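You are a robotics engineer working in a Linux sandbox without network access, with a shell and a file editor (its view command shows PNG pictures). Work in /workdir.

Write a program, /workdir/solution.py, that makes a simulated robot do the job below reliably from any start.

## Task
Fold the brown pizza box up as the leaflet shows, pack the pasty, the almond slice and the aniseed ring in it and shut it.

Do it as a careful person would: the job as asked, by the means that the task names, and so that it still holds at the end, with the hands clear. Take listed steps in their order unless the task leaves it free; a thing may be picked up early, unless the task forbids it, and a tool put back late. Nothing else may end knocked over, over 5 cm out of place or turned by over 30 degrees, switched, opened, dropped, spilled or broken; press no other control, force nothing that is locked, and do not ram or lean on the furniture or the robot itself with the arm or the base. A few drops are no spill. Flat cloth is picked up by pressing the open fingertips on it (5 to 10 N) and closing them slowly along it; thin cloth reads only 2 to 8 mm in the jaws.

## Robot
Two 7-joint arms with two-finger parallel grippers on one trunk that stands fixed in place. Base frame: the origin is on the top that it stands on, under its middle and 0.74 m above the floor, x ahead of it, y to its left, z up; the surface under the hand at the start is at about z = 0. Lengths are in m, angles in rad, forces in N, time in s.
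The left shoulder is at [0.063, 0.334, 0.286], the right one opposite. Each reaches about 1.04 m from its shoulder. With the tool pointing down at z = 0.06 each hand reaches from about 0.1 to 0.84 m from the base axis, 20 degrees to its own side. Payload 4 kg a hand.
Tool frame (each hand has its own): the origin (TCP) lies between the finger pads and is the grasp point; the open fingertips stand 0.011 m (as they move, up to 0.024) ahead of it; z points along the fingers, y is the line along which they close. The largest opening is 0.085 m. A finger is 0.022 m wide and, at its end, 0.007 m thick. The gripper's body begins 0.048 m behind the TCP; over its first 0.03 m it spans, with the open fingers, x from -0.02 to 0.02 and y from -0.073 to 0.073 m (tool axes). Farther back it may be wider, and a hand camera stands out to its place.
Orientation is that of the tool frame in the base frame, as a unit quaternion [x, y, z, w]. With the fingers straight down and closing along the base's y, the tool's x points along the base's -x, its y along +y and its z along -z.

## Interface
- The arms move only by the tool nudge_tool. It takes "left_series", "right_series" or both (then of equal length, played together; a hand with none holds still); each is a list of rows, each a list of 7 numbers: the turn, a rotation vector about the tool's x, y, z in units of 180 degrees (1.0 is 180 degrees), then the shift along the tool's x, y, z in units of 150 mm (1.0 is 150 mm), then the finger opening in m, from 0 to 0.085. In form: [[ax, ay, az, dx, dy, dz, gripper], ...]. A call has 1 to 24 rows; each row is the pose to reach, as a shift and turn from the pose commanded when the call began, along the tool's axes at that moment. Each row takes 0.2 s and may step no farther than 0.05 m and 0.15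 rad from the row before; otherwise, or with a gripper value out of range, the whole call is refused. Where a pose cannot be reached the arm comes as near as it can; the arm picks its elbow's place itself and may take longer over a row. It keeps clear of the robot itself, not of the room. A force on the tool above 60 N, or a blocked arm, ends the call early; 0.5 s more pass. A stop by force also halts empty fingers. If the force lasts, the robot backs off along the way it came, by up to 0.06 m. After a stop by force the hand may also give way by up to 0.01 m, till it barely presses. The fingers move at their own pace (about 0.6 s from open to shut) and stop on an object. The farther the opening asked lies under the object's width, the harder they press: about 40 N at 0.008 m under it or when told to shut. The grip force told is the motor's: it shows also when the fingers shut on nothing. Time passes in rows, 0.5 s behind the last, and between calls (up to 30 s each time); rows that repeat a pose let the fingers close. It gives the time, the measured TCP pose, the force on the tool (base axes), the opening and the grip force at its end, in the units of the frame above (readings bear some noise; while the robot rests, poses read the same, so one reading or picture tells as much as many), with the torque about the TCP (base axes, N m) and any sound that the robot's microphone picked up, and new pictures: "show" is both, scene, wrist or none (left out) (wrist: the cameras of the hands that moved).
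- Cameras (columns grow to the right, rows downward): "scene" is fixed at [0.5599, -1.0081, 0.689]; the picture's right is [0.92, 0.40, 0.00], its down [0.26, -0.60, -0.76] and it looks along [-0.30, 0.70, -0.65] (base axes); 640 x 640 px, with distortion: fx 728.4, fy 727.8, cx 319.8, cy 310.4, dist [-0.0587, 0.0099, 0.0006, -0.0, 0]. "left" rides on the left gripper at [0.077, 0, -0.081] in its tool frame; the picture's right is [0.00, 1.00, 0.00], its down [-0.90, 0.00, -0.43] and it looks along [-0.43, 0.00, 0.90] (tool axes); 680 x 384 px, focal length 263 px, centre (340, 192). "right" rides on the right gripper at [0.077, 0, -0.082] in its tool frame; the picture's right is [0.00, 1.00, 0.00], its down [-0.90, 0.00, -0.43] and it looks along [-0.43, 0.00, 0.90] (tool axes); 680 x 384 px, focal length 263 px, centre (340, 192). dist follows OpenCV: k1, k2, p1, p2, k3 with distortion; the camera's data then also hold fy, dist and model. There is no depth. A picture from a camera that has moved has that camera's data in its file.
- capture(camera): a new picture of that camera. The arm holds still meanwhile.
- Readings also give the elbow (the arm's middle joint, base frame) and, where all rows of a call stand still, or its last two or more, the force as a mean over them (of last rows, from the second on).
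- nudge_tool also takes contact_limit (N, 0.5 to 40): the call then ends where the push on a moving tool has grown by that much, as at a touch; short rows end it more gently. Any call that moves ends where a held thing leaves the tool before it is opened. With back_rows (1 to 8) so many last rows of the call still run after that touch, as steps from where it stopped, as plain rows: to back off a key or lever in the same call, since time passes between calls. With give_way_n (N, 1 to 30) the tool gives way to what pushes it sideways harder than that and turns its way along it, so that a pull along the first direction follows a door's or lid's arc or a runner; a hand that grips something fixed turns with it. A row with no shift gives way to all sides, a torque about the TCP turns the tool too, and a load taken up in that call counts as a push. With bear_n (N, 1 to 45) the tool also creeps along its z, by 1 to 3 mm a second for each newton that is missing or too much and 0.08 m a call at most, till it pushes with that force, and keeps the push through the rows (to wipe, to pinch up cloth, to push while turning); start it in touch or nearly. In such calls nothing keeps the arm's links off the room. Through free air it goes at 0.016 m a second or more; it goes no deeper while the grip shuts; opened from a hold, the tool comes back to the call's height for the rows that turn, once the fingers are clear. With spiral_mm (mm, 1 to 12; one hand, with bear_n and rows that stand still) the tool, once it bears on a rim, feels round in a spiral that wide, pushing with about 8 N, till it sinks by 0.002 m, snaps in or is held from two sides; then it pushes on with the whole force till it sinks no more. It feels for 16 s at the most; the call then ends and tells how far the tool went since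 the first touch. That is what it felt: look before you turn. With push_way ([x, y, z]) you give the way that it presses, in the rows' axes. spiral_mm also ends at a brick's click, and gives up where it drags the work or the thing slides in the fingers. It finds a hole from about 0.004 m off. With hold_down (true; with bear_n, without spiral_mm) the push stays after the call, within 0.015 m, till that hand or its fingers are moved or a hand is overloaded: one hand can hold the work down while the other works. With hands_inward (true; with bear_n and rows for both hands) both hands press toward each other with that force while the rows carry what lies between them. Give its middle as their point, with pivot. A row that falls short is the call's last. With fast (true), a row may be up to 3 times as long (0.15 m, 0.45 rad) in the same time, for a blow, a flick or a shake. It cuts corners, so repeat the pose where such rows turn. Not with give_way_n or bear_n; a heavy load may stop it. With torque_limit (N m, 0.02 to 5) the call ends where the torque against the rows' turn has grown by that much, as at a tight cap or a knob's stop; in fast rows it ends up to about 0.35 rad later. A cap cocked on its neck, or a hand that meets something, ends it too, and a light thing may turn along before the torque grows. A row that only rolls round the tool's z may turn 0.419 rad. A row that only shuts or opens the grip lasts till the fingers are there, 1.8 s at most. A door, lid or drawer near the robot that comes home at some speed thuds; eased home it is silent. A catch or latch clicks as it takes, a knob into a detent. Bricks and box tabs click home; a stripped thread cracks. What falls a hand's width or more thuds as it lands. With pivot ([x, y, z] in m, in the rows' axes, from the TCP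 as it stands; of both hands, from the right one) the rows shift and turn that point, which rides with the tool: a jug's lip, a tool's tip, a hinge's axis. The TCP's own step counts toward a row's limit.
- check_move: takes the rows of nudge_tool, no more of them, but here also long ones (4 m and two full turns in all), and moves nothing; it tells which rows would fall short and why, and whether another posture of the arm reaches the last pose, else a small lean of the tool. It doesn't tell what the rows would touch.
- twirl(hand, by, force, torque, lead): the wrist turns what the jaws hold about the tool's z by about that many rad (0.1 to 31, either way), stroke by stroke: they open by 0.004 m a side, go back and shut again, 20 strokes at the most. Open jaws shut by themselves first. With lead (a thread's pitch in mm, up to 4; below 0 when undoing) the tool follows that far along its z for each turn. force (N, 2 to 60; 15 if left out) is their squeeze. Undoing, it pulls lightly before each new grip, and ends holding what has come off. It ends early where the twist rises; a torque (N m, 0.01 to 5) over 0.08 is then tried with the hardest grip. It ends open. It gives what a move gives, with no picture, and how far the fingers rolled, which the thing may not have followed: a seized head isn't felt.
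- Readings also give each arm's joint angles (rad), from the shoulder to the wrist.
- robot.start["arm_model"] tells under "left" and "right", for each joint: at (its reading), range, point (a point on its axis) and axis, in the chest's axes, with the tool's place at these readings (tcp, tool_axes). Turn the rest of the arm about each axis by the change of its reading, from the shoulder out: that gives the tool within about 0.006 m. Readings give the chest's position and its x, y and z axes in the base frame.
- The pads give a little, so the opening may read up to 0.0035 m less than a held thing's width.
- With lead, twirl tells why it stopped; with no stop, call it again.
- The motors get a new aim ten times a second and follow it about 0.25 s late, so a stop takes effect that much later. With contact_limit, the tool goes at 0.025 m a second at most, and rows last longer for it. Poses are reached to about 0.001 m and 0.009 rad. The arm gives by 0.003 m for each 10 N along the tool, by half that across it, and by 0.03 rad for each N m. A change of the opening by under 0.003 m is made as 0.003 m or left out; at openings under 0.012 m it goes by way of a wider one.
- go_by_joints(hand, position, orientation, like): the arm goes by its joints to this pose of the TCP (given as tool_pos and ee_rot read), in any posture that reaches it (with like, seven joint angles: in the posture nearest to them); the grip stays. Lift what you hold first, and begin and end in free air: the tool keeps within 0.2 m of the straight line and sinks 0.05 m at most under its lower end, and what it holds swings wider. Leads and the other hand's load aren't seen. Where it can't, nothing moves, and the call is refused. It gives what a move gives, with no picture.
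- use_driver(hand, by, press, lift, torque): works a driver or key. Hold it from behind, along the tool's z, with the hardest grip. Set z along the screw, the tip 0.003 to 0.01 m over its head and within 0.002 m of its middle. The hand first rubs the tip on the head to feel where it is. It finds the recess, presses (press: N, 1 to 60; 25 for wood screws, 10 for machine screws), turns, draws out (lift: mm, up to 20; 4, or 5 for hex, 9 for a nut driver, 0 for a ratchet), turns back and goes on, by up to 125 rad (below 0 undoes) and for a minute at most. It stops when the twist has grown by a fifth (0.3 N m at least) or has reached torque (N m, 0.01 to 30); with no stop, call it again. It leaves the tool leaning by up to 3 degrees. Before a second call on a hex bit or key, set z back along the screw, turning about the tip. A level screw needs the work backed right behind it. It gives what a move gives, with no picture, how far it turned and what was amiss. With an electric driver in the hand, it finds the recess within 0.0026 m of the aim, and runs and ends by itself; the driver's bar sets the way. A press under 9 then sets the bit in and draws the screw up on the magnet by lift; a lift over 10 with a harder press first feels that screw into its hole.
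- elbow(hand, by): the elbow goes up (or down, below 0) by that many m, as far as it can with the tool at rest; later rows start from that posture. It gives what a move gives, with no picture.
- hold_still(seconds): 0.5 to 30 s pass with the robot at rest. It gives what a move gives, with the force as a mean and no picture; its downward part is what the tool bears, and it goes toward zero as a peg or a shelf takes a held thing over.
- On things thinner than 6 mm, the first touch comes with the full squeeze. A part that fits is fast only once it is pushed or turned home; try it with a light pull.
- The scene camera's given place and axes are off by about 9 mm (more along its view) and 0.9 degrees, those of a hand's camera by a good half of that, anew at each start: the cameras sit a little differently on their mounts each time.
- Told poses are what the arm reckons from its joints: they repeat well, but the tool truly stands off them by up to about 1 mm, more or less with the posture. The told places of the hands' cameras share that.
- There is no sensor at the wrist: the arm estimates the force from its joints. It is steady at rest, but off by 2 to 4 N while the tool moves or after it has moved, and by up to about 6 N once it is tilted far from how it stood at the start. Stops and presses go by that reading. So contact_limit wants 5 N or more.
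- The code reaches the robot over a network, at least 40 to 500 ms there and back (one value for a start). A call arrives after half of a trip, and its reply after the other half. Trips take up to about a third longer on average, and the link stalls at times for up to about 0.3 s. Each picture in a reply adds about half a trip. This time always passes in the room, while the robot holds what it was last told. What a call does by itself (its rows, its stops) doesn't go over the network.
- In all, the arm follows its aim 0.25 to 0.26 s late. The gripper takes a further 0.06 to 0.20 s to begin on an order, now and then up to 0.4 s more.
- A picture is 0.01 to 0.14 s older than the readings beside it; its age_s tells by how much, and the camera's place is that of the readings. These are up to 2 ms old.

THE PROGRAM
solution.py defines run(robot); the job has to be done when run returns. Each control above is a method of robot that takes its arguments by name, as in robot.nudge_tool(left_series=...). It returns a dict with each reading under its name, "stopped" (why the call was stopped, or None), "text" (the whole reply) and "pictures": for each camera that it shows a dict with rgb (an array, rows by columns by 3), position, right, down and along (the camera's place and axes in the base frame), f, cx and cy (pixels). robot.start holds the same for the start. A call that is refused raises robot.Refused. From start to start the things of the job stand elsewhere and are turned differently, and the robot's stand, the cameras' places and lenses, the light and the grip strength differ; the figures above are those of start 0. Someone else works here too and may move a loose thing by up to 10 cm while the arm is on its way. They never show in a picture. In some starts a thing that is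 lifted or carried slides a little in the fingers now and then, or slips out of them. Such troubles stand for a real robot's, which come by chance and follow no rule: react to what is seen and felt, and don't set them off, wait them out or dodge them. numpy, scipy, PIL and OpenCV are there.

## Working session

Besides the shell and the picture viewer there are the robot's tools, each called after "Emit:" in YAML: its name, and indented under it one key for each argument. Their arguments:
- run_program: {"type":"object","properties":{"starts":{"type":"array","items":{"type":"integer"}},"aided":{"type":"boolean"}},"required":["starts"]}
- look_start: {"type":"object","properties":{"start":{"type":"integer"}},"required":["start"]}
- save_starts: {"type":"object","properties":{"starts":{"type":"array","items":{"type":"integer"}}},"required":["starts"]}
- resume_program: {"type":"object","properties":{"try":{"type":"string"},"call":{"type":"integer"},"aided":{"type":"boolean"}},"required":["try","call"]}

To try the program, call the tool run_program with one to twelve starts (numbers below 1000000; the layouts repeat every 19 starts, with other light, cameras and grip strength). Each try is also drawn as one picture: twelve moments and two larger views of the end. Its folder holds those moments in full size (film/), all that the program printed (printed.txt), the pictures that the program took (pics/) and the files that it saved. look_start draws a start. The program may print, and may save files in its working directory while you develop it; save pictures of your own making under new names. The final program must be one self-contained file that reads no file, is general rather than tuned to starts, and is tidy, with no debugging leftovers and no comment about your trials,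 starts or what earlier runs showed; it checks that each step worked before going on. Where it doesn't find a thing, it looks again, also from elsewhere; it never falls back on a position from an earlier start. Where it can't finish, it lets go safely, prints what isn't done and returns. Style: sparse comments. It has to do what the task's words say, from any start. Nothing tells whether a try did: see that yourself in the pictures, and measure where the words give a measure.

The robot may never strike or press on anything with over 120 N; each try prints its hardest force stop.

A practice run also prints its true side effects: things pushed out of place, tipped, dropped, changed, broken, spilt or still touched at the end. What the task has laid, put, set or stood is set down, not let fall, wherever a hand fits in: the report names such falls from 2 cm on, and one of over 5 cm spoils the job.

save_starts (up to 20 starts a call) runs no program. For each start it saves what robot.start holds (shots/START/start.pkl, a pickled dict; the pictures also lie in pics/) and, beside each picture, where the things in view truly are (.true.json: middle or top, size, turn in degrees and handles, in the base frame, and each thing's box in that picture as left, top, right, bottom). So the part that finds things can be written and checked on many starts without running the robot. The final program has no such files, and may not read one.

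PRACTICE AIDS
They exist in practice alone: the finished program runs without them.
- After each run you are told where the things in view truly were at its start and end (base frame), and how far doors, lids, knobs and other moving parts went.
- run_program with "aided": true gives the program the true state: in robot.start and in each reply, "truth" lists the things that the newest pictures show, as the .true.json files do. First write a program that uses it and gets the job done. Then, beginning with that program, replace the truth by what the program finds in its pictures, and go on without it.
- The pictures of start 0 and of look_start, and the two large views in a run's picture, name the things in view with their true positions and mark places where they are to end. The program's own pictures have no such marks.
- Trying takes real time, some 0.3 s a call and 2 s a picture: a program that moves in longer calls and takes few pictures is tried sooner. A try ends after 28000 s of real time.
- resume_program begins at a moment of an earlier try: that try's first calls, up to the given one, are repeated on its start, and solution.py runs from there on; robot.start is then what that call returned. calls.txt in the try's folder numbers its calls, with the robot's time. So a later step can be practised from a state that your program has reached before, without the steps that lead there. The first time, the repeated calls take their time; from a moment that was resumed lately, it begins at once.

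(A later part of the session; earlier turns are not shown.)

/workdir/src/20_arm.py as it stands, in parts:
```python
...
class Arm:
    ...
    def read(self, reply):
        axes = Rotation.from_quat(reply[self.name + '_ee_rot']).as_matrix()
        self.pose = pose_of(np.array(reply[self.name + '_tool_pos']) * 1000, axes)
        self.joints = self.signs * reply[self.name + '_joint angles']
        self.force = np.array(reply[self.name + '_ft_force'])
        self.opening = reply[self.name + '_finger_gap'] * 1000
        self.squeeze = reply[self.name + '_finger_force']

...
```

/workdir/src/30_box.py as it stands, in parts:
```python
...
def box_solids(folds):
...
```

```bash
cd /workdir; cat src/50_plan.py src/60_see.py
```

```text
# ---------------------------------------------------------------- planning

Part = namedtuple('Part', 'arm ways joints')


class Room:
    """The table and what stands on it."""

    def __init__(self, table, board, leaflet):
        self.table, self.board, self.leaflet = table, board, leaflet
        self.edges = spatial.ConvexHull(table).equations
        heading = leaflet[2] + wrap(cv2.minAreaRect(np.float32(table))[2] - leaflet[2], 45)
        back = max((table @ ray(heading + 90)).max(), leaflet[:2] @ ray(heading + 90) + 96)
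        self.wall = Solid(on_table([*(back + 500) * ray(heading + 90), heading]), (3000, 500, 3000))

    @property
    def things(self):
        return [board_solid(self.board), leaflet_solid(self.leaflet), self.wall]

    @property
    def solids(self):
        return self.things + ROBOT_BODY

    def inside(self, points):
        """How far points lie inside the table's edge."""
        return -(points[..., :2] @ self.edges[:, :2].T + self.edges[:, 2]).max(-1)


def key_ways(ways):
    """The few waypoints that span a move."""
    marks = np.array([np.r_[way.at, way.at - HAND * way.pose[:3, 2]] for way in ways])
    keys = [int(marks[:, 2].argmin())]
    while (distance := norm(marks[:, None] - marks[keys]).min(1)).max() > 45:
        keys.append(int(distance.argmax()))
    return [ways[i] for i in keys]


def move_room(arm, move, frames, room):
    """How many mm an arm has to spare in a move, for each pose of the box."""
    spare = np.full(len(frames), move.merit, np.float32)
    for way in key_ways(move.ways):
        fit = np.flatnonzero(spare > 0)
        if not fit.size:
            break
        joints, left = arm.posture(frames[fit] @ way.pose)
        if way.at[2] < 1:
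            left = np.minimum(left, room.inside(carried(frames[fit], way.at[None])[:, 0]) - 8)
        if (near := left > 0).any():
            left[near] = np.minimum(left[near], clearance(*arm.balls(joints[near], way.gap), room.solids))
        spare[fit] = np.minimum(spare[fit], left)
    return spare


def holds_still(ways):
    return ways[-1].force.any()


def hands_apart(step):
    """The room between the hands for each pair of a move and a help."""
    def balls(ways):
        centres, radii = zip(*(hand_balls(way.pose, way.gap) for way in ways))
        return np.array(centres), radii[0]

    if not holds_still(step.helps[0].ways):
        helps = [balls(move.ways) for move in step.helps]
        return np.array([[apart(own, other).min() for other in helps]
                         for own in (balls(move.ways) for move in step.moves)])
    held = balls([move.ways[-1] for move in step.helps])
    pressed = dict.fromkeys(HINGED_LID, 0) if step.helps[0].ways[-1].at[1] > HALF_DEPTH else {}
    raised = [solid for folds in step.stages for solid in box_solids(folds | pressed) if solid.pose[2, 3] > 8]
    free = 3 * clearance(*held, raised) + 6
    return np.array([np.min([free, *(apart(held, hand_balls(way.pose, way.gap))
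                                     for way in key_ways(move.ways))], axis=0) for move in step.moves])


def step_room(step, arms, frames, room):
    """The room for a step by working arm, move, help and pose of the box."""
    points = np.vstack([box_edges(folds) for folds in step.stages])
    card = np.float32(2 * clearance(carried(frames, points[points[:, 2] > 6]), 0, room.solids) + 4)
    between = np.float32(hands_apart(step) if step.helps else np.full((len(step.moves), 1), EASY))
    spare = np.zeros((2, *between.shape, len(frames)), np.float32)
    for i, arm in enumerate(arms):
        moves = np.minimum([move_room(arm, move, frames, room) for move in step.moves], card)
        fit = moves.max(0) > 0
        for j in np.flatnonzero(between.max(0) > 0):
            helps = move_room(arms[1 - i], step.helps[j], frames[fit], room) if step.helps else EASY
            spare[i, :, j][:, fit] = np.minimum(np.minimum(moves[:, fit], helps), between[:, j, None])
    return spare


def trace(arm, ways, frame, room):
    """An arm's part in a step, its balls along the way, and the room that it truly has."""
    poses = [frame @ way.pose for way in ways]
    passed = arm.follow(arm.posture(poses[0])[0], poses)
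    centres, radii = zip(*(arm.balls(joints, way.gap) for joints, way in zip(passed, ways)))
    balls = np.array(centres), radii[0]
    return Part(arm, ways, passed[0]), balls, np.minimum(joint_room(passed), clearance(*balls, room.solids))


def plan_step(step, arms, frame, room, least):
    """The parts of the arms in a step, or None where it leaves too little room."""
    def travel(arm, moves):
        firsts = frame @ np.array([move.ways[0].pose for move in moves] or [np.eye(4)])
        return abs(arm.posture(firsts)[0] - arm.joints).max(1) * bool(moves)

    @cache
    def traced(i, helping, k):
        return trace(arms[i], (step.helps if helping else step.moves)[k].ways, frame, room)

    spare = step_room(step, arms, frame[None], room)[..., 0]
    cost = 1.5 * np.array([travel(arms[i], step.moves)[:, None] + travel(arms[1 - i], step.helps) for i in (0, 1)])
    best, plan = -np.inf, None
    for i, m, h in sorted(np.argwhere(spare >= least).tolist(), key=lambda at: (cost - spare)[tuple(at)]):
        if spare[i, m, h] - cost[i, m, h] <= best:
            break
        parts, balls, left = zip(*[traced(i, False, m)] + [traced(1 - i, True, h) for _ in step.helps[:1]])
        left = min(spare[i, m, h], *map(min, left))
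        if step.helps:
            others = balls[1][0][[0, -1], None] if holds_still(parts[1].ways) else balls[1][0]
            left = min(left, apart(balls[0], (others, balls[1][1])).min() + 3)
        if left >= least - 3 and left - cost[i, m, h] > best:
            best, plan = left - cost[i, m, h], parts
    return plan


def slides_from(place, folds, room):
    """A grid of places, the cost of sliding the box to each, and each one's forerunner."""
    grid = grid_around(place, (420, 750, 96), (15, 15, 6))
    places = grid.reshape(-1, 3)
    start, points = len(places) // 2, box_edges(folds)
    spare = room.inside(places) - 90
    for some in np.array_split(np.union1d(np.flatnonzero(spare > 0), start), 20):
        moved = carried(on_table(places[some]), points)
        spare[some] = np.min([spare[some], clearance(moved, 0, room.things),
                              clearance(moved[:, points[:, 2] > 6], -5, ROBOT_BODY)], axis=0)
    free = spare >= min(3, spare[start])
    toll = 1 + np.maximum(12 - spare, 0) / 2
    number = np.pad(np.where(free, np.arange(len(places)), -1).reshape(grid.shape[:3]), 1, constant_values=-1)
    links = np.hstack([[number.ravel(), np.roll(number, shift, (0, 1, 2)).ravel()]
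                       for shift in itertools.product((-1, 0, 1), repeat=3) if shift > (0, 0, 0)])
    a, b = links[:, links.min(0) >= 0]
    lengths = norm((places[a] - places[b]) * [1, 1, 2.5]) * (toll[a] + toll[b]) / 2
    cost, before = sparse.csgraph.dijkstra(sparse.csr_matrix((lengths, (a, b)), (len(places),) * 2),
                                           False, start, True)
    return places, np.where(spare > 5, cost, np.inf), before


def way_to(end, before):
    way = [end]
    while before[way[-1]] >= 0:
        way.append(before[way[-1]])
    return way[::-1]


def plan_slide(groups, place, folds, arms, room, least):
    """The way to a place with room for as many of the next steps as can be, or None."""
    places, cost, before = slides_from(place, folds, room)
    chance = np.random.default_rng(0).random(len(cost))
    picks = np.argsort(chance * (60 + cost) ** 1.5)[:min(1500, np.isfinite(cost).sum())]
    done, tightest = np.zeros(len(picks)), np.full(len(picks), float(EASY))
    alive, firsts = np.arange(len(picks)), [make(folds) for make in groups[0]]
    for group in groups:
        if not alive.size:
            break
        whole = np.ones(len(alive), bool)
        for make in group:
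            step = make(folds)
            folds = step.stages[-1]
            spare = step_room(step, arms, on_table(places[picks[alive]]), room).max((0, 1, 2))
            fit = spare >= least
            done[alive[fit]] += 1
            tightest[alive[fit]] = np.minimum(tightest[alive], spare)[fit]
            whole &= fit
        alive = alive[whole]
    for i in np.argsort(np.where(done > 0, cost[picks] / 80 - tightest - 4 * done, np.inf))[:12]:
        if done[i] and any(plan_step(step, arms, on_table(places[picks[i]]), room, least) for step in firsts):
            return places[way_to(picks[i], before)]
    return None


def plan_route(arm, goal, gap, solids, other):
    """Joint targets that take an arm to a posture through free air, or None."""
    def room_at(joints):
        balls = arm.balls(joints, gap)
        return np.minimum(clearance(*balls, solids), apart(balls, other))

    ends = np.array([arm.joints, goal])
    lifted = np.vstack([arm.posture(shifted(arm.links(ends)[2], rise * Z), ends)[0] for rise in (60, 140, 260)])
    random = np.random.default_rng(0)
    mixed = ends[0] + random.random((120, 7)) * (ends[1] - ends[0]) + random.normal(
        [0, -0.25, 0, 0, 0, 0, 0], [0.3, 0.25, 0, 0.35, 0.1, 0.4, 0.1], (120, 7))
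    nodes = np.vstack([lifted, arm.rest, mixed])
    nodes = np.vstack([ends, nodes[np.minimum(joint_room(nodes), room_at(nodes)) > 15]])
    needed = np.minimum(room_at(nodes) - 2, 15)
    spans = abs(nodes[:, None] - nodes).max(-1) + 0.5
    while len(way := way_to(1, sparse.csgraph.dijkstra(spans, False, 0, True)[1])) > 1:
        for a, b in zip(way, way[1:]):
            if room_at(np.linspace(nodes[a], nodes[b], int(25 * spans[a, b]))).min() < min(needed[[a, b]]):
                spans[a, b] = spans[b, a] = 0
                break
        else:
            return nodes[way[1:]]
    return None


# ---------------------------------------------------------------- seeing

TABLE_COLOUR = np.float32([75, 100, 125])


class View:
    """A picture, sorted by colour, and where it was taken from."""

    def __init__(self, camera, picture, mounts):
        self.camera, self.mounts = camera, mounts
        self.told = pose_of(np.array(picture['position']) * 1000,
                            np.column_stack([picture[axis] for axis in ('right', 'down', 'along')]))
        self.focal = np.array([picture['f'], picture.get('fy', picture['f'])])
        self.centre = np.array([picture['cx'], picture['cy']]) - 0.5
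        self.distortion = picture.get('dist')
        colours = np.float32(picture['rgb']) + 6
        bluish = (colours[..., 2] > 1.25 * colours[..., 0]) & (colours[..., 1] > 40)
        if bluish.mean() > 0.005:
            colours *= TABLE_COLOUR / np.median(colours[bluish], axis=0)
        red, green, blue = np.moveaxis(colours, -1, 0)
        self.warmth, self.light = (red - blue) / (red + blue), (red + green + blue) / 3
        warmth, light = (cv2.GaussianBlur(image, (0, 0), 0.8) for image in (self.warmth, self.light))
        self.blue, self.brown = (light > 30) & (warmth < -0.12), (light > 30) & (warmth > 0.11)
        self.card = self.brown & (warmth < 0.27)
        self.white = (light > 110) & (abs(warmth) < 0.09)

    @property
    def pose(self):
        mount = self.mounts[self.camera]
        return self.told @ pose_of(mount[:3], Rotation.from_rotvec(np.radians(mount[3:])).as_matrix())

    def pixels(self, points):
        pose = self.pose
        local = (points - pose[:3, 3]) @ pose[:3, :3]
        slope = np.clip(local[..., :2] / np.maximum(local[..., 2:], 1), -8, 8)
        if self.distortion is not None:
            k1, k2, p1, p2, k3 = self.distortion
            square = np.minimum((slope ** 2).sum(-1, keepdims=True), 1)
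            slope = (slope * (1 + square * (k1 + square * (k2 + square * k3)) + 2 * slope @ [[p2], [p1]])
                     + square * [p2, p1])
        return slope * self.focal + self.centre

    def cover(self, bodies):
        """The pixels covered by convex bodies, each given by its corners."""
        mask = np.zeros(self.warmth.shape, np.uint8)
        for corners in bodies:
            cv2.fillConvexPoly(mask, cv2.convexHull(np.int32(16 * self.pixels(corners))), 1, shift=4)
        return mask > 0


def sample(image, pixels, order=0):
    return ndimage.map_coordinates(image, [pixels[..., 1], pixels[..., 0]], np.float32, order)


def grid_around(place, reach, steps):
    axes = [centre + step * np.arange(-(far // step), far // step + 1)
            for centre, far, step in zip(place, reach, steps)]
    return np.stack(np.meshgrid(*axes, indexing='ij'), -1)


def search(place, reach, probes):
    """The place where the points that go with a thing collect the most from their images."""
    reach = np.array(reach, float)
    steps = reach / 18
    while steps[0] > 0.2:
        places = grid_around(place, reach, steps).reshape(-1, 3)
        scores = np.concatenate([
            sum(sample(image, view.pixels(carried(on_table(some), points))).mean(1)
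                for view, image, points in probes)
            for some in np.array_split(places, len(places) // 4000 + 1)])
        best = places[scores >= scores.max() - 1e-6]
        place, reach, steps = best[norm(best - np.median(best, 0)).argmin()], steps * 1.7, steps / 3
    return place, scores.max()


def rectangle(x, y, z, spacing):
    """Points round a rectangle with these half lengths."""
    ring = np.array([(x, y, z), (-x, y, z), (-x, -y, z), (x, -y, z)], float)
    return np.vstack([np.linspace(a, b, int(norm(b - a) / spacing) + 1, endpoint=False)
                      for a, b in zip(ring, np.roll(ring, 1, 0))])


def box_cover(view, place, folds):
    return view.cover(carried(on_table(place), corners) for corners in box_corners(folds).values())


def search_box(views, near, reach, folds):
    corners = box_corners(folds)
    card = np.vstack([0.8 * c[:len(c) // 2] + 0.2 * c.mean(0) for c in corners.values()])
    hull = cv2.convexHull(np.float32(np.vstack(list(corners.values()))[:, :2]))[:, 0]
    beside = np.array([[*(p + 28 * p / norm(p)), 0] for a, b in zip(hull, np.roll(hull, 1, 0))
                       for p in np.linspace(a, b, int(norm(b - a) / 50) + 1, endpoint=False)])
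    return search(near, reach, [probe for view in views for probe in (
        (view, 1.0 * view.card - view.blue, card), (view, 1.0 * view.blue - view.card, beside))])[0]


def search_room(views, place):
    """The table's outline, the board and the leaflet, seen round the flat blank."""
    cells = grid_around(place * [1, 1, 0], (1200, 1200, 0), (6, 6, 1))[:, :, 0]
    blue = ndimage.binary_opening(sum(sample(view.blue, view.pixels(cells)) for view in views), iterations=2)
    patches = ndimage.label(blue | (norm(cells[..., :2] - place[:2]) < 250))[0]
    top = cells[blue & (patches == patches[len(cells) // 2, len(cells) // 2])]
    if len(top) < 3000:
        raise Failed('the table is not in sight')
    table = cv2.approxPolyDP(cv2.convexHull(np.float32(top[:, :2])), 6, True)[:, 0]
    face = leaflet_solid((0, 0, 0)).pose @ pose_of(-100 * Y, turn(X, 90))
    board, leaflet = [], []
    for view in views:
        blank = box_cover(view, place, {})
        wood, ground = 1.0 * (view.brown & ~blank), 1.0 * (view.blue | blank & view.brown)
        board += [(view, wood - ground - view.white, rectangle(52, 124, 12, 30)),
                  (view, ground - wood, rectangle(65, 138, 6, 30))]
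        leaflet += [(view, view.white - 2 * ground, carried(face, rectangle(200, 138, 0, 50))),
                    (view, ground - view.white / 2, carried(face, rectangle(220, 158, 0, 50)))]
    (board, board_score), (leaflet, leaflet_score) = (
        search(place, (600, 600, 90), board), search(place, (600, 600, 180), leaflet))
    if min(board_score, leaflet_score) < 0.8:
        raise Failed('the board or the leaflet is not in sight')
    return Room(np.float64(table), board, leaflet)


def outline_marks(view, place, folds, reach):
    """Points of the box's silhouette, each with the card's edge seen near it and its normal."""
    poses = {name: on_table(place) @ pose for name, pose in panel_poses(folds).items()}
    bodies = {name: carried(pose, prism(PANELS[name].outline, CARD)) for name, pose in poses.items()}
    covered = view.cover(bodies.values())
    offsets = np.arange(-reach - 2.5, reach + 3, 0.5)
    marks = []
    for name, pose in poses.items():
        eye = (view.pose[:3, 3] - pose[:3, 3]) @ pose[:3, :3]
        outline = PANELS[name].outline
        for a, b in zip(outline, np.roll(outline, -1, 0)):
            count, along = int(norm(b - a) / 4) - 1, np.r_[b - a, 0] / norm(b - a)
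            if count < 1:
                continue
            facing = (eye[:2] - a) @ [along[1], -along[0]] > 0
            points = np.c_[np.linspace(a, b, count + 2)[1:-1], np.full(count, CARD * (facing != (eye[2] > 0)))]
            pixels = view.pixels(carried(pose, points))
            normals = (view.pixels(carried(pose, points + along)) - pixels)[:, ::-1] * [1, -1]
            outward = np.sign(((pixels - view.pixels(bodies[name].mean(0))) * normals).sum(1))
            normals *= (outward / (norm(normals) + 1e-9))[:, None]
            line = pixels[:, None] + offsets[:, None] * normals[:, None]
            warmth = sample(view.warmth, line, 1)
            fall = (warmth[:, 4:-6] - warmth[:, 6:-4]) * (
                sample(view.brown, line[:, :-10]) * sample(view.blue, line[:, 10:]))
            for i in np.flatnonzero((fall.max(1) > 0.06) & (sample(covered, pixels + 3.5 * normals) == 0)):
                k = fall[i].argmax()
                ramp = warmth[i, k:k + 11]
                share = np.clip((ramp - ramp[-1]) / max(ramp[0] - ramp[-1], 0.1), 0, 1)
                marks.append((name, points[i], line[i, k] + (share.sum() - 0.5) / 2 * normals[i], normals[i]))
    return marks


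def fit_box(views, place, folds, doubts, cameras=(), reaches=(12, 6, 3)):
    """Fits the place, the doubtful folds and the named cameras' mounts to the box's outline.

    Gives the place, the folds and the doubt that is left about the place.
    """
    mounts, order = views[0].mounts, list(PANELS)
    guess = np.r_[place, [folds.get(name, 0) for name in doubts], np.zeros(6 * len(cameras))]
    spread = np.r_[20, 20, 10, list(doubts.values()), [5, 5, 5, 0.6, 0.6, 0.6] * len(cameras)]

    def unpack(values):
        mounts.update(zip(cameras, values[3 + len(doubts):].reshape(-1, 6)))
        return values[:3], {**folds, **dict(zip(doubts, values[3:]))}

    def misses(values):
        place, folds = unpack(values)
        poses = on_table(place) @ np.array(list(panel_poses(folds).values()))
        miss = np.concatenate([[]] + [
            ((view.pixels(carried(poses[panels], points[:, None])[:, 0]) - edges) * normals).sum(1)
            for view, panels, points, edges, normals in found])
        return np.r_[np.sign(miss) * np.sqrt(np.log1p((4 * miss / reach) ** 2)), (values - guess) / spread]

    values = guess
    for reach in reaches:
        found = []
        for view in views:
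            if marks := outline_marks(view, *unpack(values), reach):
                names, *rest = zip(*marks)
                found.append((view, [order.index(name) for name in names], *map(np.array, rest)))
        result = optimize.least_squares(misses, values, x_scale=spread, max_nfev=25, ftol=1e-4)
        values = result.x
    left = np.sqrt(np.diag(np.linalg.inv(result.jac.T @ result.jac)))
    return *unpack(values), max(left[0], left[1], 3 * left[2])


def scan_folds(views, place, folds, names, room):
    """Tries folds over their whole range, for the one that covers the card and no table."""
    evidence = []
    for view in views:
        rows, columns = np.indices(view.warmth.shape)
        rays = np.dstack([(np.dstack([columns, rows]) - view.centre) / view.focal, np.ones_like(rows)])
        rays = rays @ view.pose[:3, :3].T
        ground = view.pose[:3, 3] + rays * view.pose[2, 3] / np.maximum(-rays[..., 2:], 0.01)
        bare = (room.inside(ground) > 5) & ~view.cover([solid_corners(board_solid(room.board))])
        evidence.append(1.0 * (view.brown & bare) - view.blue)
    for name in names * min(len(names), 2):
        angles = np.arange(-40 if 'ear' in name else 0, 126, 6)
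        scores = np.array([sum(image[box_cover(view, place, folds | {name: angle})].sum()
                               for view, image in zip(views, evidence)) for angle in angles])
        bias = (3 + 0.002 * np.ptp(scores)) * abs(angles - folds[name])
        folds = folds | {name: angles[(scores - bias).argmax()]}
    return folds


def misfit(views, place, folds):
    """The share of the box's pixels that show the table instead."""
    inner = [ndimage.binary_erosion(box_cover(view, place, folds), iterations=3) for view in views]
    return (sum(view.blue[mask].sum() for view, mask in zip(views, inner))
            / max(1, sum(view.brown[mask].sum() for view, mask in zip(views, inner))))
```

```bash
cd /workdir; cat src/70_rig.py src/80_job.py dev/x1.py dev/build.sh dev/trace.py dev/v0.py
```

```text
# ---------------------------------------------------------------- the robot

TABLE_TOP = Solid(pose_of(-500 * Z, np.eye(3)), (3000, 3000, 500))


class Slipped(Failed):
    """What a hand was carrying has left it."""


class Rig:
    """Moves the arms and takes the pictures."""

    def __init__(self, robot):
        self.robot = robot
        self.arms = [Arm(name, robot.start) for name in ('left', 'right')]
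        self.mounts = {camera: np.zeros(6) for camera in ('left', 'right', 'scene')}
        self.clicks = 0

    def other(self, arm):
        return self.arms[arm is self.arms[0]]

    def views(self, *cameras):
        return [View(camera, self.robot.capture(camera=camera)['pictures'][camera], self.mounts)
                for camera in cameras or self.mounts]

    def note(self, reply):
        self.clicks += sum(line.count('click') for line in re.findall('heard:.*', reply['text']))
        for arm in self.arms:
            arm.read(reply)
            if reply['stopped'] or arm.name + ' hand out of reach' in reply['text']:
                arm.aim = arm.pose
        return reply

    def play(self, tracks, frame=np.eye(4), stride=30, carrying=False):
        """Takes one or both arms through waypoints, which are given in a frame."""
        now = {arm: (arm.aim, arm.gap) for arm in self.arms}
        rows = []
        for ways in zip(*tracks.values()):
            legs = {}
            for arm, way in zip(tracks, ways):
                way = moved(way, frame)
                start, end = now[arm][0], arm.loaded(way.pose, way.force, way.at)
                twist = Rotation.from_matrix(start[:3, :3].T @ end[:3, :3]).as_rotvec()
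                legs[arm] = start, (end - start)[:3, 3], twist, way.gap
            count = 1 + int(max(max(norm(shift) / stride, norm(twist) / 0.12) for _, shift, twist, _ in legs.values()))
            for part in np.arange(1, count + 1) / count:
                for arm, (start, shift, twist, gap) in legs.items():
                    axes = start[:3, :3] @ Rotation.from_rotvec(part * twist).as_matrix()
                    now = now | {arm: (pose_of(start[:3, 3] + part * shift, axes), gap)}
                rows.append(now)
            rows += [now] * round(5 * ways[0].pause)
        while rows:
            batch, rows = rows[:24], rows[24:]
            reply = self.send(batch, [arm for arm in self.arms if arm in tracks or arm.aim is not now[arm][0]])
            if 'held thing left' in (reply['stopped'] or ''):
                if carrying:
                    raise Slipped('it slipped from the fingers')
                rows = batch[int(re.search(r'row (\d+)', reply['stopped'])[1]) - 1:] + rows
            elif reply['stopped'] or 'out of reach' in reply['text']:
                raise Failed(reply['stopped'] or re.search('.*out of reach.*', reply['text'])[0])

    def send(self, rows, arms):
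        series = {}
        for arm in arms:
            changes = np.linalg.inv(arm.aim) @ [row[arm][0] for row in rows]
            series[arm.name + '_series'] = np.c_[
                Rotation.from_matrix(changes[:, :3, :3]).as_rotvec() / np.pi, changes[:, :3, 3] / 150,
                [np.clip(row[arm][1], 0, 85) / 1000 for row in rows]].tolist()
        reply = self.robot.nudge_tool(**series)
        for arm in arms:
            arm.aim, arm.gap = rows[-1][arm]
        return self.note(reply)

    def nudge(self, arm, by=(0, 0, 0), gap=None, **options):
        way = Way(shifted(arm.aim, by), arm.gap if gap is None else gap, np.zeros(3), np.zeros(3), 0)
        self.play({arm: [way]}, **options)

    def swing(self, arm, joints):
        pose = arm.links(joints)[2]
        reply = self.robot.go_by_joints(
            hand=arm.name, position=(pose[:3, 3] / 1000).tolist(), like=(joints * arm.signs).tolist(),
            orientation=Rotation.from_matrix(pose[:3, :3]).as_quat().tolist())
        arm.aim = pose
        if self.note(reply)['stopped']:
            raise Failed(reply['stopped'])

    def travel(self, arm, joints, gap, solids):
        """Takes one arm to a posture if a way is free, and tells whether it did."""
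        other = self.other(arm)
        route = plan_route(arm, joints, min(gap, arm.gap), solids + [TABLE_TOP],
                           other.balls(other.joints, other.gap))
        if route is None:
            return False
        if gap < arm.gap:
            self.nudge(arm, gap=gap)
        for target in route:
            if abs(arm.links(target)[2] - arm.aim).max() > 0.02 or abs(target - arm.joints).max() > 0.25:
                self.swing(arm, target)
        if gap > arm.gap:
            self.nudge(arm, gap=gap)
        return True

    def bring(self, goals, solids):
        """Takes arms to their postures and gaps; one that has no goal goes to rest."""
        waiting = {arm: (arm.rest, arm.gap) for arm in self.arms if arm not in goals} | goals
        for attempt in range(4):
            waiting = {arm: goal for arm, goal in waiting.items() if not self.travel(arm, *goal, solids)}
            if not waiting:
                return
            if attempt:
                other = self.other(next(iter(waiting)))
                waiting.setdefault(other, (other.joints, other.gap))
                self.travel(other, other.rest, other.gap, solids)
        raise Failed('the arms find no free way')


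# ---------------------------------------------------------------- the job

class Job:
    def __init__(self, robot):
        self.rig = Rig(robot)
        self.arms = self.rig.arms
        self.troubles = (Failed, robot.Refused)
        self.place, self.room = None, None
        self.folds = dict.fromkeys(list(PANELS)[1:], 0)

    @property
    def frame(self):
        return on_table(self.place)

    @property
    def solids(self):
        return self.room.solids + box_solids(self.folds)

    def viewpoints(self, arm, target, height, solids):
        """Postures from which a hand's camera looks down on a point, the most upright first."""
        poses = []
        for tilt, aside, toward, side in itertools.product((15, 0), (0, 70, 140, 220), range(0, 360, 45),
                                                           range(0, 360, 30)):
            axes = down(side, -tilt, side)
            camera = np.array([*target[:2] + aside * ray(toward), height])
            poses.append((aside - tilt, pose_of(camera - axes @ (77, 0, -82), axes)))
        joints, spare = arm.posture(np.array([pose for _, pose in sorted(poses, key=lambda pair: pair[0])]))
        balls, other = arm.balls(joints, 85), self.rig.other(arm)
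        spare = np.min([2 * spare, clearance(*balls, solids), apart(balls, other.balls(other.rest, 85))], 0)
        if spare.max() < 30:
            raise Failed('there is no place to look from')
        return joints[spare >= 30]

    def look_from(self, arm, target, height, solids, roll=None):
        postures = self.viewpoints(arm, target, height, solids)
        roll = arm.joints[6] if roll is None else roll
        posture = postures[(abs(postures[:, 6] - roll) + np.linspace(0, 2, len(postures))).argmin()]
        self.rig.bring({arm: (posture, 85)}, solids)
        return self.rig.views(arm.name)

    def survey(self):
        """Finds everything on the table, and from the flat blank how the cameras truly sit."""
        rig = self.rig
        views = [View(camera, picture, rig.mounts) for camera, picture in rig.robot.start['pictures'].items()]
        middle = np.mean([arm.pose[:3, 3] for arm in self.arms], 0) * [0.6, 1, 0]
        for arm in self.arms:
            rig.nudge(arm, max(0, 310 - arm.pose[2, 3]) * Z)
        unknown = ROBOT_BODY + [TABLE_TOP._replace(pose=shifted(TABLE_TOP.pose, 265 * Z))]
        rig.bring({}, unknown)
        views += rig.views()
        self.place = search_box(views, middle, (500, 650, 180), self.folds)
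        for arm in self.arms:
            for roll in (-1.3, 1.3):
                views += self.look_from(arm, self.frame @ (0, 70, 0, 1), 440, unknown, roll)
        self.place = search_box(views[-4:], self.place, (300, 300, 180), self.folds)
        self.place, _, _ = fit_box(views, self.place, self.folds, {}, list(rig.mounts), (16, 8, 4))
        self.room = search_room(views[3:], self.place)
        for arm in self.arms[::-1]:
            views += self.look_from(arm, self.frame @ (0, 30, 0, 1), 240, self.solids, 0)
        self.place, _, doubt = fit_box(views, self.place, self.folds, {}, list(rig.mounts), (8, 4, 3))
        if doubt > 1 or misfit(views[3:], self.place, self.folds) > 0.02:
            raise Failed('the flat box is not in sight')

    def measure(self, views, folds, names=()):
        """Updates the box's place and folds; the named folds may be anywhere."""
        doubts = {name: 20 if name in names else 4 for name, angle in folds.items() if angle or name in names}
        place = self.place
        for arm in [None, *sorted(self.arms, key=lambda arm: norm(arm.pose[:2, 3] - place[:2]))]:
            if arm:
                views = views + self.look_from(arm, self.frame @ (0, 70, 0, 1), 400, self.solids)
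                if misfit(views, self.place, folds) > 0.03:
                    place = search_box(views, self.place, (160, 160, 60), folds)
            found = scan_folds(views, place, folds, list(names), self.room) if names else folds
            fitted, found, doubt = fit_box(views, place, found, doubts)
            if doubt < 0.6 and misfit(views, fitted, found) < 0.01:
                self.place, self.folds = fitted, found
                return
        raise Failed('the box is not in sight')

    def slide(self, places):
        """Moves the box along by one of its walls, taking a new hold where need be."""
        walls = [((side * 86, y), 90) for side, name in SIDES.items() for y in (0, 50, -50)
                 if self.folds[name + ' side'] > 75]
        walls += [((x, -88), 0) for x in (0, 45, -45) if self.rig.clicks]
        grips = [Move(grip_wall(at, down(side + flip) @ turn(Y, lean)), EASY - abs(lean) / 5)
                 for at, side in walls for flip in (0, 180) for lean in (0, 20, -20, 35, -35)]
        raised = [solid for solid in box_solids(self.folds) if solid.pose[2, 3] > 45]
        grips = [grip for grip in grips
                 if all(clearance(*hand_balls(way.pose, way.gap), raised) > 8 for way in grip.ways)]
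        while len(places) > 1:
            frames, options = on_table([self.place, *places[1:]]), []
            for arm, grip in itertools.product(self.arms, grips):
                spare = np.minimum.accumulate(move_room(arm, grip, frames, self.room))
                options += [(int((spare > 4).sum()), spare[spare > 4][-1], arm, grip)] if spare[1] > 4 else []
            best = 1, 0, None
            for count, spare, arm, grip in sorted(options, key=lambda option: option[:2], reverse=True)[:12]:
                above, grasp = grip.ways
                ways = [moved(above, frames[0]), *(moved(grasp, frame) for frame in frames[:count])]
                part, _, left = trace(arm, ways, np.eye(4), self.room)
                count = int((np.minimum.accumulate(left) > 2).sum()) - 1
                spare = min(spare, left[:count + 1].min(initial=EASY)) - abs(part.joints - arm.joints).max()
                best = max(best, (count, spare, part), key=lambda option: option[:2])
            count, _, part = best
            if not part:
                raise Failed('no hand can move the box')
            self.rig.bring({part.arm: (part.joints, part.ways[0].gap)}, self.solids)
            self.rig.play({part.arm: part.ways[1:2]})
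            self.rig.nudge(part.arm, gap=0)
            self.rig.play({part.arm: [way._replace(pose=shifted(way.pose, Z), gap=0)
                                      for way in part.ways[1:count + 1]]}, stride=12)
            self.place, places = places[count - 1], places[count - 1:]
            self.rig.nudge(part.arm, gap=part.ways[0].gap)
            self.rig.nudge(part.arm, 60 * Z)
            self.measure(self.rig.views(part.arm.name, 'scene'), self.folds)

    def choose(self, groups):
        """The next step and the arms' parts in it; the box is moved where there is no room."""
        can_slide = max(self.folds[name + ' side'] for name in SIDES.values()) > 75
        for least, slide in itertools.product((13, 8, 3), (can_slide, False)):
            for make in groups[0]:
                step = make(self.folds)
                if parts := plan_step(step, self.arms, self.frame, self.room, least):
                    return make, step, parts
            if slide:
                places = plan_slide(groups, self.place, self.folds, self.arms, self.room, least + 2)
                if places is not None:
                    self.slide(places)
        raise Failed('there is no room to ' + step.name)

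    def attempt(self, step, parts):
        """Carries a step out and tells whether it worked."""
        rig, planned = self.rig, self.place
        rig.bring({part.arm: (part.joints, part.ways[0].gap) for part in parts}, self.solids)
        self.measure(rig.views(), self.folds)
        if norm((self.place - planned) * [1, 1, 3]) > 10:
            return False
        if holds_still(parts[-1].ways):
            work, hold = parts
            rig.play({hold.arm: hold.ways}, self.frame)
            rig.play({work.arm: work.ways}, self.frame)
            rig.play({hold.arm: hold.ways[::-1]}, self.frame)
        else:
            rig.play({part.arm: part.ways for part in parts}, self.frame)
        self.folds = step.stages[-1]
        self.measure(rig.views(), self.folds, sorted({name for names in step.wanted for name in names}))
        return all(low <= sum(self.folds[name] for name in names) <= high
                   for names, (low, high) in step.wanted.items())

    def work(self, groups):
        groups, misses = [list(group) for group in groups], 0
        while groups:
            make, step, parts = self.choose(groups)
            if self.attempt(step, parts):
                groups[0].remove(make)
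                groups, misses = [group for group in groups if group], 0
            elif (misses := misses + 1) == 3:
                raise Failed('could not ' + step.name)


def run(robot):
    job = Job(robot)
    job.survey()
    job.work(FOLDING)
    job.work(SHUTTING)
def run(robot):
    job=Job(robot); job.survey(); L,R=job.arms
    for arm,t in ((R,(70,-120)),(R,(-40,-120)),(R,(70,110)),(L,(70,170)),(L,(60,290)),(L,(-60,290))):
        job.look_from(arm,job.frame@(*t,0,1),170,job.solids)
    job.work(FOLDING[:2])
cd /workdir; cat src/*.py "$@" dev/trace.py > solution.py


# ======== development tracing (not part of the final program)
import pickle as _pk, traceback as _tb
np.set_printoptions(precision=1, suppress=True, linewidth=220)
_SH={'inner wall':'iw','rim':'wt','front wall':'fw','right front ear':'rfe','left front ear':'lfe','right back ear':'rbe','left back ear':'lbe','right side':'rs','left side':'ls','back wall':'bw','lid':'lid','flap':'flap','right wing':'rw','left wing':'lw'}
_TN={'wall top':'rim','lid flap':'flap','right lid wing':'right wing','left lid wing':'left wing'}
class _Spy:
    def __init__(s, robot):
        s.r=robot; s.start=robot.start; s.Refused=robot.Refused; s.log=[]; s.n=0; s.t=0; s.truth={}; s.lines=[]; s.snaps=[]; s.pics=0
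    def __getattr__(s, name):
        def call(**kw):
            s.n+=1
            try: r=getattr(s.r,name)(**kw)
            except s.Refused as e: s.say('REFUSED',name,e); raise
            s.t=r.get('t',s.t); s.pics+=name=='capture'
            tr={_TN.get(n:=t['name'].replace('brown pizza box ',''),n):t|{'n':s.n} for t in r.get('truth',[])}; s.truth.update(tr)
            s.log.append({k:v for k,v in r.items() if k not in('pictures','truth')}|{'call':name,'kw':kw,'n':s.n,'truth':tr})
            ex=[l for l in r['text'].split('\n') if any(k in l for k in ('stopped','reach','heard'))]
            if ex: s.say('  !',*[l[:150] for l in ex])
            return r
        return call
    def say(s,*a):
        s.lines.append(f'#{s.n} {s.t:.0f}s '+' '.join(map(str,a))); open('trace.txt','w').write('\n'.join(s.lines)+'\n')
    def true_place(s):
        P={'right side':(86.5,0),'left side':(-86.5,0),'front wall':(0,-91.5),'back wall':(0,91.5)}; fresh={n:t for n,t in s.truth.items() if t['n']>s.n-4}
        A=[complex(*v) for n,v in P.items() if n in fresh]; Q=[complex(*fresh[n]['pivot'][:2])*1e3 for n in P if n in fresh]
        if len(A)<2: return None,fresh
        A=np.array(A);Q=np.array(Q); a=np.angle(np.sum((Q-Q.mean())*np.conj(A-A.mean()))); o=Q.mean()-A.mean()*np.exp(1j*a)
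        return np.array([o.real,o.imag,np.degrees(a)]),fresh
def _state(job):
    s=job.rig.robot; p,fresh=s.true_place()
    return f"{job.place} err{(job.place-p) if p is not None else ''} "+' '.join(f"{_SH[n]}={a:.0f}"+(f"({fresh[n]['now']:.0f})" if n in fresh and abs(fresh[n]['now']-a)>1.5 else '') for n,a in job.folds.items() if a or n in fresh and abs(fresh[n]['now'])>2)
def _wrap(name,before=None,after=None):
    f=getattr(Job,name)
    def g(job,*a,**k):
        if before: before(job,*a,**k)
        try: r=f(job,*a,**k)
        except Exception as e: job.rig.robot.say('  EXC in',name,repr(e)[:200]); raise
        if after: after(job,r,*a,**k)
        return r
    setattr(Job,name,g)
def _snap(job,tag,**more):
    s=job.rig.robot
    s.snaps.append(dict(tag=tag,n=s.n,pics=s.pics,place=job.place.tolist(),folds={k:float(v) for k,v in job.folds.items()},mounts={k:v.tolist() for k,v in job.rig.mounts.items()},room=[job.room.table.tolist(),job.room.board.tolist(),job.room.leaflet.tolist()],clicks=job.rig.clicks,true=s.true_place(),**more))
    _pk.dump((s.log,s.snaps),open('log.pkl','wb'))
def _way(p): w=p.ways[len(p.ways)//2]; z=w.pose[:3,2]; return f"{p.arm.name[0]}:at{p.ways[0].at[:2].round()} tilt{np.degrees(np.arccos(-z[2])):.0f}@{np.degrees(np.arctan2(-z[1],-z[0])):.0f} cam{np.degrees(np.arctan2(w.pose[1,0],w.pose[0,0])):.0f}"
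_wrap('survey',after=lambda j,r:(j.rig.robot.say('SURVEY',_state(j),'board',j.room.board,'leaflet',j.room.leaflet,*j.rig.mounts.values()),_snap(j,'survey')))
_wrap('choose',before=lambda j,g:_snap(j,'choose',left=[[m(j.folds).name for m in x] for x in g]))
_wrap('attempt',before=lambda j,st,parts:j.rig.robot.say('STEP',st.name,*map(_way,parts)),after=lambda j,r,*a:j.rig.robot.say('   ',r,_state(j)))
_wrap('slide',before=lambda j,p:j.rig.robot.say('SLIDE',p[-1],len(p)),after=lambda j,r,*a:j.rig.robot.say('   ',_state(j)))
_wrap('measure',before=lambda j,v,f,names=():_snap(j,'measure',views=len(v),guess={k:float(x) for k,x in f.items()},names=list(names)),after=lambda j,r,*a:_snap(j,'measured'))
_wrap('look_from',before=lambda j,arm,t,h,*a:j.room and any(j.folds.values()) and j.rig.robot.say('  look',arm.name,h))
_run=run
def run(robot):
    spy=_Spy(robot)
    try: _run(spy)
    except Exception: spy.say(_tb.format_exc()[-700:])
    _pk.dump((spy.log,spy.snaps),open('log.pkl','wb'))
import sys,pickle,time,glob,json
sys.path.insert(0,'/workdir/dev')
exec(''.join(open(f).read() for f in sorted(glob.glob('/workdir/src/*.py'))))
from maps import T
np.set_printoptions(precision=2,suppress=True,linewidth=200)
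def pl(t): return np.array([t['centre'][0]*1e3,t['centre'][1]*1e3,t['yaw']])
def mounts0(): return {k:np.zeros(6) for k in ('left','right','scene')}
def loadview(f,M):
    j=json.load(open(f[:-4]+'.json')); j['rgb']=cv2.imread(f)[...,::-1]; v=View(f.split('_')[-1][:-4],j,M); v.rgb=j['rgb']; v.f=f; return v
def draw(v,place,folds,k=2):
    im=cv2.resize(v.rgb[...,::-1],None,fx=k,fy=k,interpolation=cv2.INTER_CUBIC)
    for c in box_corners(folds).values(): cv2.polylines(im,[np.int32(16*((v.pixels(carried(on_table(place),c[len(c)//2:]))+.5)*k-.5))],1,(0,255,0),1,cv2.LINE_AA,4)
    return im
```

```bash
cd /workdir; python - <<'E'
import re
p='src/80_job.py'; s=open(p).read()
s=s.replace("return self.room.solids + box_solids(self.folds)","return self.room.solids + [solid._replace(pose=self.frame @ solid.pose) for solid in box_solids(self.folds)]")
open(p,'w').write(s)
E
cat dev/v2.py; ls runs/036_start17/pics runs/036_start4/pics shots/1 shots/1/pics; sh dev/build.sh dev/x1.py; python -c "import solution"
```

```text
exec(open('/workdir/dev/v0.py').read())
rng=np.random.default_rng(0)
def stats(v,d):
    out=''
    rgb=v.rgb.astype(float)+6; red=(rgb[...,0]-rgb[...,1])/(rgb[...,0]+rgb[...,1])
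    sets={'card':carried(on_table(pl(d['brown pizza box'])),rng.uniform([-80,-160,3],[80,300,3],(500,3)))}
    if 'baking board' in d: sets['board']=carried(on_table(pl(d['baking board'])),rng.uniform([45,-125,12],[53,125,12],(200,3)))
    if 'brown pizza box leaflet' in d: sets['leaf']=carried(leaflet_solid(pl(d['brown pizza box leaflet'])).pose,rng.uniform([-200,-100,-140],[200,-100,140],(300,3)))
    for n,P in sets.items():
        px=v.pixels(P); ok=sample(v.light,px)>45
        if ok.mean()>.3: out+=f" {n} {np.median(sample(v.warmth,px)[ok]):.2f} {np.median(sample(red,px)[ok]):.2f} {np.median(sample(v.light,px)[ok]):.0f}"
    out+=f" blue {np.median(v.warmth[v.blue]):.2f} {np.median(red[v.blue]):.2f} {np.median(v.light[v.blue]):.0f}"
    return out
for f in sorted(glob.glob('runs/036_start17/pics/*.png'))[3:12]: print(f[-13:-4],stats(loadview(f,mounts0()),T(17)))
for s in range(0,19,2):
    for c in ('right','scene'): print(s,c,stats(loadview(f'shots/{s}/pics/000_{c}.png',mounts0()),T(s)))
runs/036_start17/pics:
000_left.json
000_left.png
000_right.json
000_right.png
000_scene.json
000_scene.png
003_left.json
003_left.png
006_right.json
006_right.png
009_right.json
009_right.png
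012_right.json
012_right.png
015_right.json
015_right.png
017_right.json
017_right.png
020_left.json
020_left.png
023_left.json
023_left.png
026_left.json
026_left.png
027_scene.json
027_scene.png

runs/036_start4/pics:
000_left.json
000_left.png
000_right.json
000_right.png
000_scene.json
000_scene.png
003_left.json
003_left.png
006_right.json
006_right.png
009_right.json
009_right.png
012_right.json
012_right.png
015_right.json
015_right.png
017_right.json
017_right.png
020_left.json
020_left.png
023_left.json
023_left.png
026_left.json
026_left.png
027_scene.json
027_scene.png

shots/1:
pics
start.pkl

shots/1/pics:
000_left.json
000_left.png
000_left.true.json
000_right.json
000_right.png
000_right.true.json
000_scene.json
000_scene.png
000_scene.true.json
```

Emit:
run_program:
  starts: [1]
  aided: true

```text
start 1: the program ran to its end; ended at 145 s after 57 calls; force stops 0; side effects: bake box is still touched; picture: runs/037_start1/film.png
truly, at the start (base frame, m): brown pizza box middle [0.345, -0.419, 0.002], turned 17.0 degrees; pasty middle [0.609, -0.513, 0.023], turned 137.0 degrees; brown pizza box inside top [0.344, -0.417, 0.003], turned 17.0 degrees; almond slice middle [0.553, -0.574, 0.023], turned 137.0 degrees; aniseed ring middle [0.495, -0.637, 0.022], turned 137.0 degrees; brown pizza box inner wall middle [0.391, -0.567, 0.002], turned to 0.0 degrees (shut 90.0, open 0.0); baking board middle [0.553, -0.574, 0.006], turned 137.0 degrees; brown pizza box wall top middle [0.384, -0.546, 0.002], turned to 0.0 degrees (shut 90.0, open 0.0); brown pizza box right front ear middle [0.478, -0.494, 0.002], turned to 0.0 degrees (shut 90.0, open 0.0); brown pizza box front wall middle [0.377, -0.525, 0.002], turned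 to -0.0 degrees (shut 90.0, open 0.0); brown pizza box lid flap middle [0.251, -0.116, 0.002], turned to 0.0 degrees (shut 90.0, open 0.0); brown pizza box right lid wing middle [0.372, -0.181, 0.002], turned to 0.0 degrees (shut 90.0, open 0.0); brown pizza box leaflet middle [0.563, -0.186, 0.133], turned -50.0 degrees; brown pizza box left front ear middle [0.277, -0.557, 0.002], turned to 0.0 degrees (shut 90.0, open 0.0); brown pizza box right side middle [0.446, -0.387, 0.002], turned to 0.0 degrees (shut 90.0, open 0.0); brown pizza box lid middle [0.28, -0.212, 0.002], turned to 0.0 degrees (shut 90.0, open 0.0)
truly, at the end (base frame, m): brown pizza box middle [0.342, -0.419, 0.002], turned 16.0 degrees; pasty middle [0.609, -0.513, 0.023], turned 137.0 degrees; brown pizza box inside top [0.342, -0.418, 0.003], turned 16.0 degrees; almond slice middle [0.553, -0.574, 0.023], turned 137.0 degrees; aniseed ring middle [0.495, -0.637, 0.022], turned 137.0 degrees; brown pizza box back wall middle [0.312, -0.313, 0.002], turned to 0.0 degrees (shut 90.0, open 0.0); brown pizza box left side middle [0.241, -0.448, 0.002], turned to 0.2 degrees (shut 90.0, open 0.0); brown pizza box right side middle [0.425, -0.396, 0.021], turned to 91.3 degrees (shut 90.0, open 0.0); brown pizza box left front ear middle [0.272, -0.556, 0.002], turned to -0.0 degrees (shut 90.0, open 0.0); brown pizza box right back ear middle [0.408, -0.29, 0.021], turned to -35.4 degrees (shut 90.0, open 0.0); brown pizza box left back ear middle [0.211, -0.343, 0.002], turned to 0.3 degrees (shut 90.0, open 0.0); brown pizza box front wall middle [0.373, -0.526, 0.002], turned to 0.2 degrees (shut 90.0, open 0.0); brown pizza box wall top middle [0.379, -0.547, 0.002], turned to -0.0 degrees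 (shut 90.0, open 0.0); brown pizza box lid middle [0.283, -0.211, 0.002], turned to -0.0 degrees (shut 90.0, open 0.0); brown pizza box inner wall middle [0.385, -0.568, 0.002], turned to -0.0 degrees (shut 90.0, open 0.0); brown pizza box left lid wing middle [0.189, -0.235, 0.002], turned to -0.0 degrees (shut 90.0, open 0.0)
truly, parts that move: brown pizza box inner wall turns from 90 (shut) to 0 (open) degrees: 0 at the start, 0 to 0 on the way, -0 at the end; brown pizza box wall top turns from 90 (shut) to 0 (open) degrees: 0 at the start, 0 to 0 on the way, -0 at the end; brown pizza box right front ear turns from 90 (shut) to 0 (open) degrees: 0 at the start, -45 to 0 on the way, -35.4 at the end; brown pizza box front wall turns from 90 (shut) to 0 (open) degrees: -0 at the start, -0 to 0.2 on the way, 0.2 at the end; brown pizza box lid flap turns from 90 (shut) to 0 (open) degrees: 0 at the start, 0 to 0 on the way, 0 at the end; brown pizza box right lid wing turns from 90 (shut) to 0 (open) degrees: 0 at the start, 0 to 0 on the way, 0 at the end; brown pizza box left front ear turns from 90 (shut) to 0 (open) degrees: 0 at the start, 0 to 0 on the way, -0 at the end; brown pizza box right side turns from 90 (shut) to 0 (open) degrees: 0 at the start, 0 to 151.1 on the way, 91.3 at the end
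```

```bash
cd /workdir; cat runs/037_start1/trace.txt; ls runs/037_start1/ runs/037_start1/pics | grep -v json
```

```text
#21 71s SURVEY [ 343.4 -418.8   17.1] err[-1.1 -0.3 -0.2]  board [ 549.3 -572.3  -42.5] leaflet [ 562.9 -190.   -49.4] [-5.7 -0.1  3.9  0.1  0.3 -0.1] [ 4.1 -1.4 -1.5  0.4 -0.5  0.1] [-9.1  3.6 -7.7  0.8 -0.   0.3]
#35 99s STEP fold up the right side r:at[133. -50.] tilt5@-0 cam-90 l:at[ 0. 50.] tilt38@90 cam-90
#51 133s     True [ 342.2 -418.3   16.1] err[-0.6  0.7 -0.1] rs=93(91) rfe=0(-35) rbe=0(-35)
#51 133s STEP fold up the left side r:at[-133.  -50.] tilt13@-112 cam-89 l:at[ 0. 50.] tilt38@90 cam-90
#57 144s   ! stopped in row 7 (left hand): the arm was blocked; the commanded pose is now the measured one
#57 144s   EXC in attempt Failed('stopped in row 7 (left hand): the arm was blocked; the commanded pose is now the measured one')
#57 144s y: _run(spy)
         ~~~~^^^^^
  File "solution.py", line 1372, in run
    job.work(FOLDING[:2])
    ~~~~~~~~^^^^^^^^^^^^^
  File "solution.py", line 1356, in work
    if self.attempt(step, parts):
       ~~~~~~~~~~~~^^^^^^^^^^^^^
  File "solution.py", line 1410, in g
    try: r=f(job,*a,**k)
           ~^^^^^^^^^^^^
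  File "solution.py", line 1342, in attempt
    rig.play({hold.arm: hold.ways}, self.frame)
    ~~~~~~~~^^^^^^^^^^^^^^^^^^^^^^^^^^^^^^^^^^^
  File "solution.py", line 1147, in play
    raise Failed(reply['stopped'] or re.search('.*out of reach.*', reply['text'])[0])
<run_path>.Failed: stopped in row 7 (left hand): the arm was blocked; the commanded pose is now the measured one

runs/037_start1/:
calls.txt
film
film.png
log.pkl
pics
printed.txt
solution.py
trace.txt

runs/037_start1/pics:
000_left.png
000_right.png
000_scene.png
007_left.png
008_right.png
009_scene.png
012_left.png
015_left.png
019_right.png
022_right.png
025_right.png
029_left.png
033_right.png
035_right.png
038_right.png
042_left.png
044_left.png
047_left.png
053_left.png
054_right.png
055_scene.png
064_left.png
065_right.png
066_scene.png
069_left.png
070_right.png
071_scene.png
```

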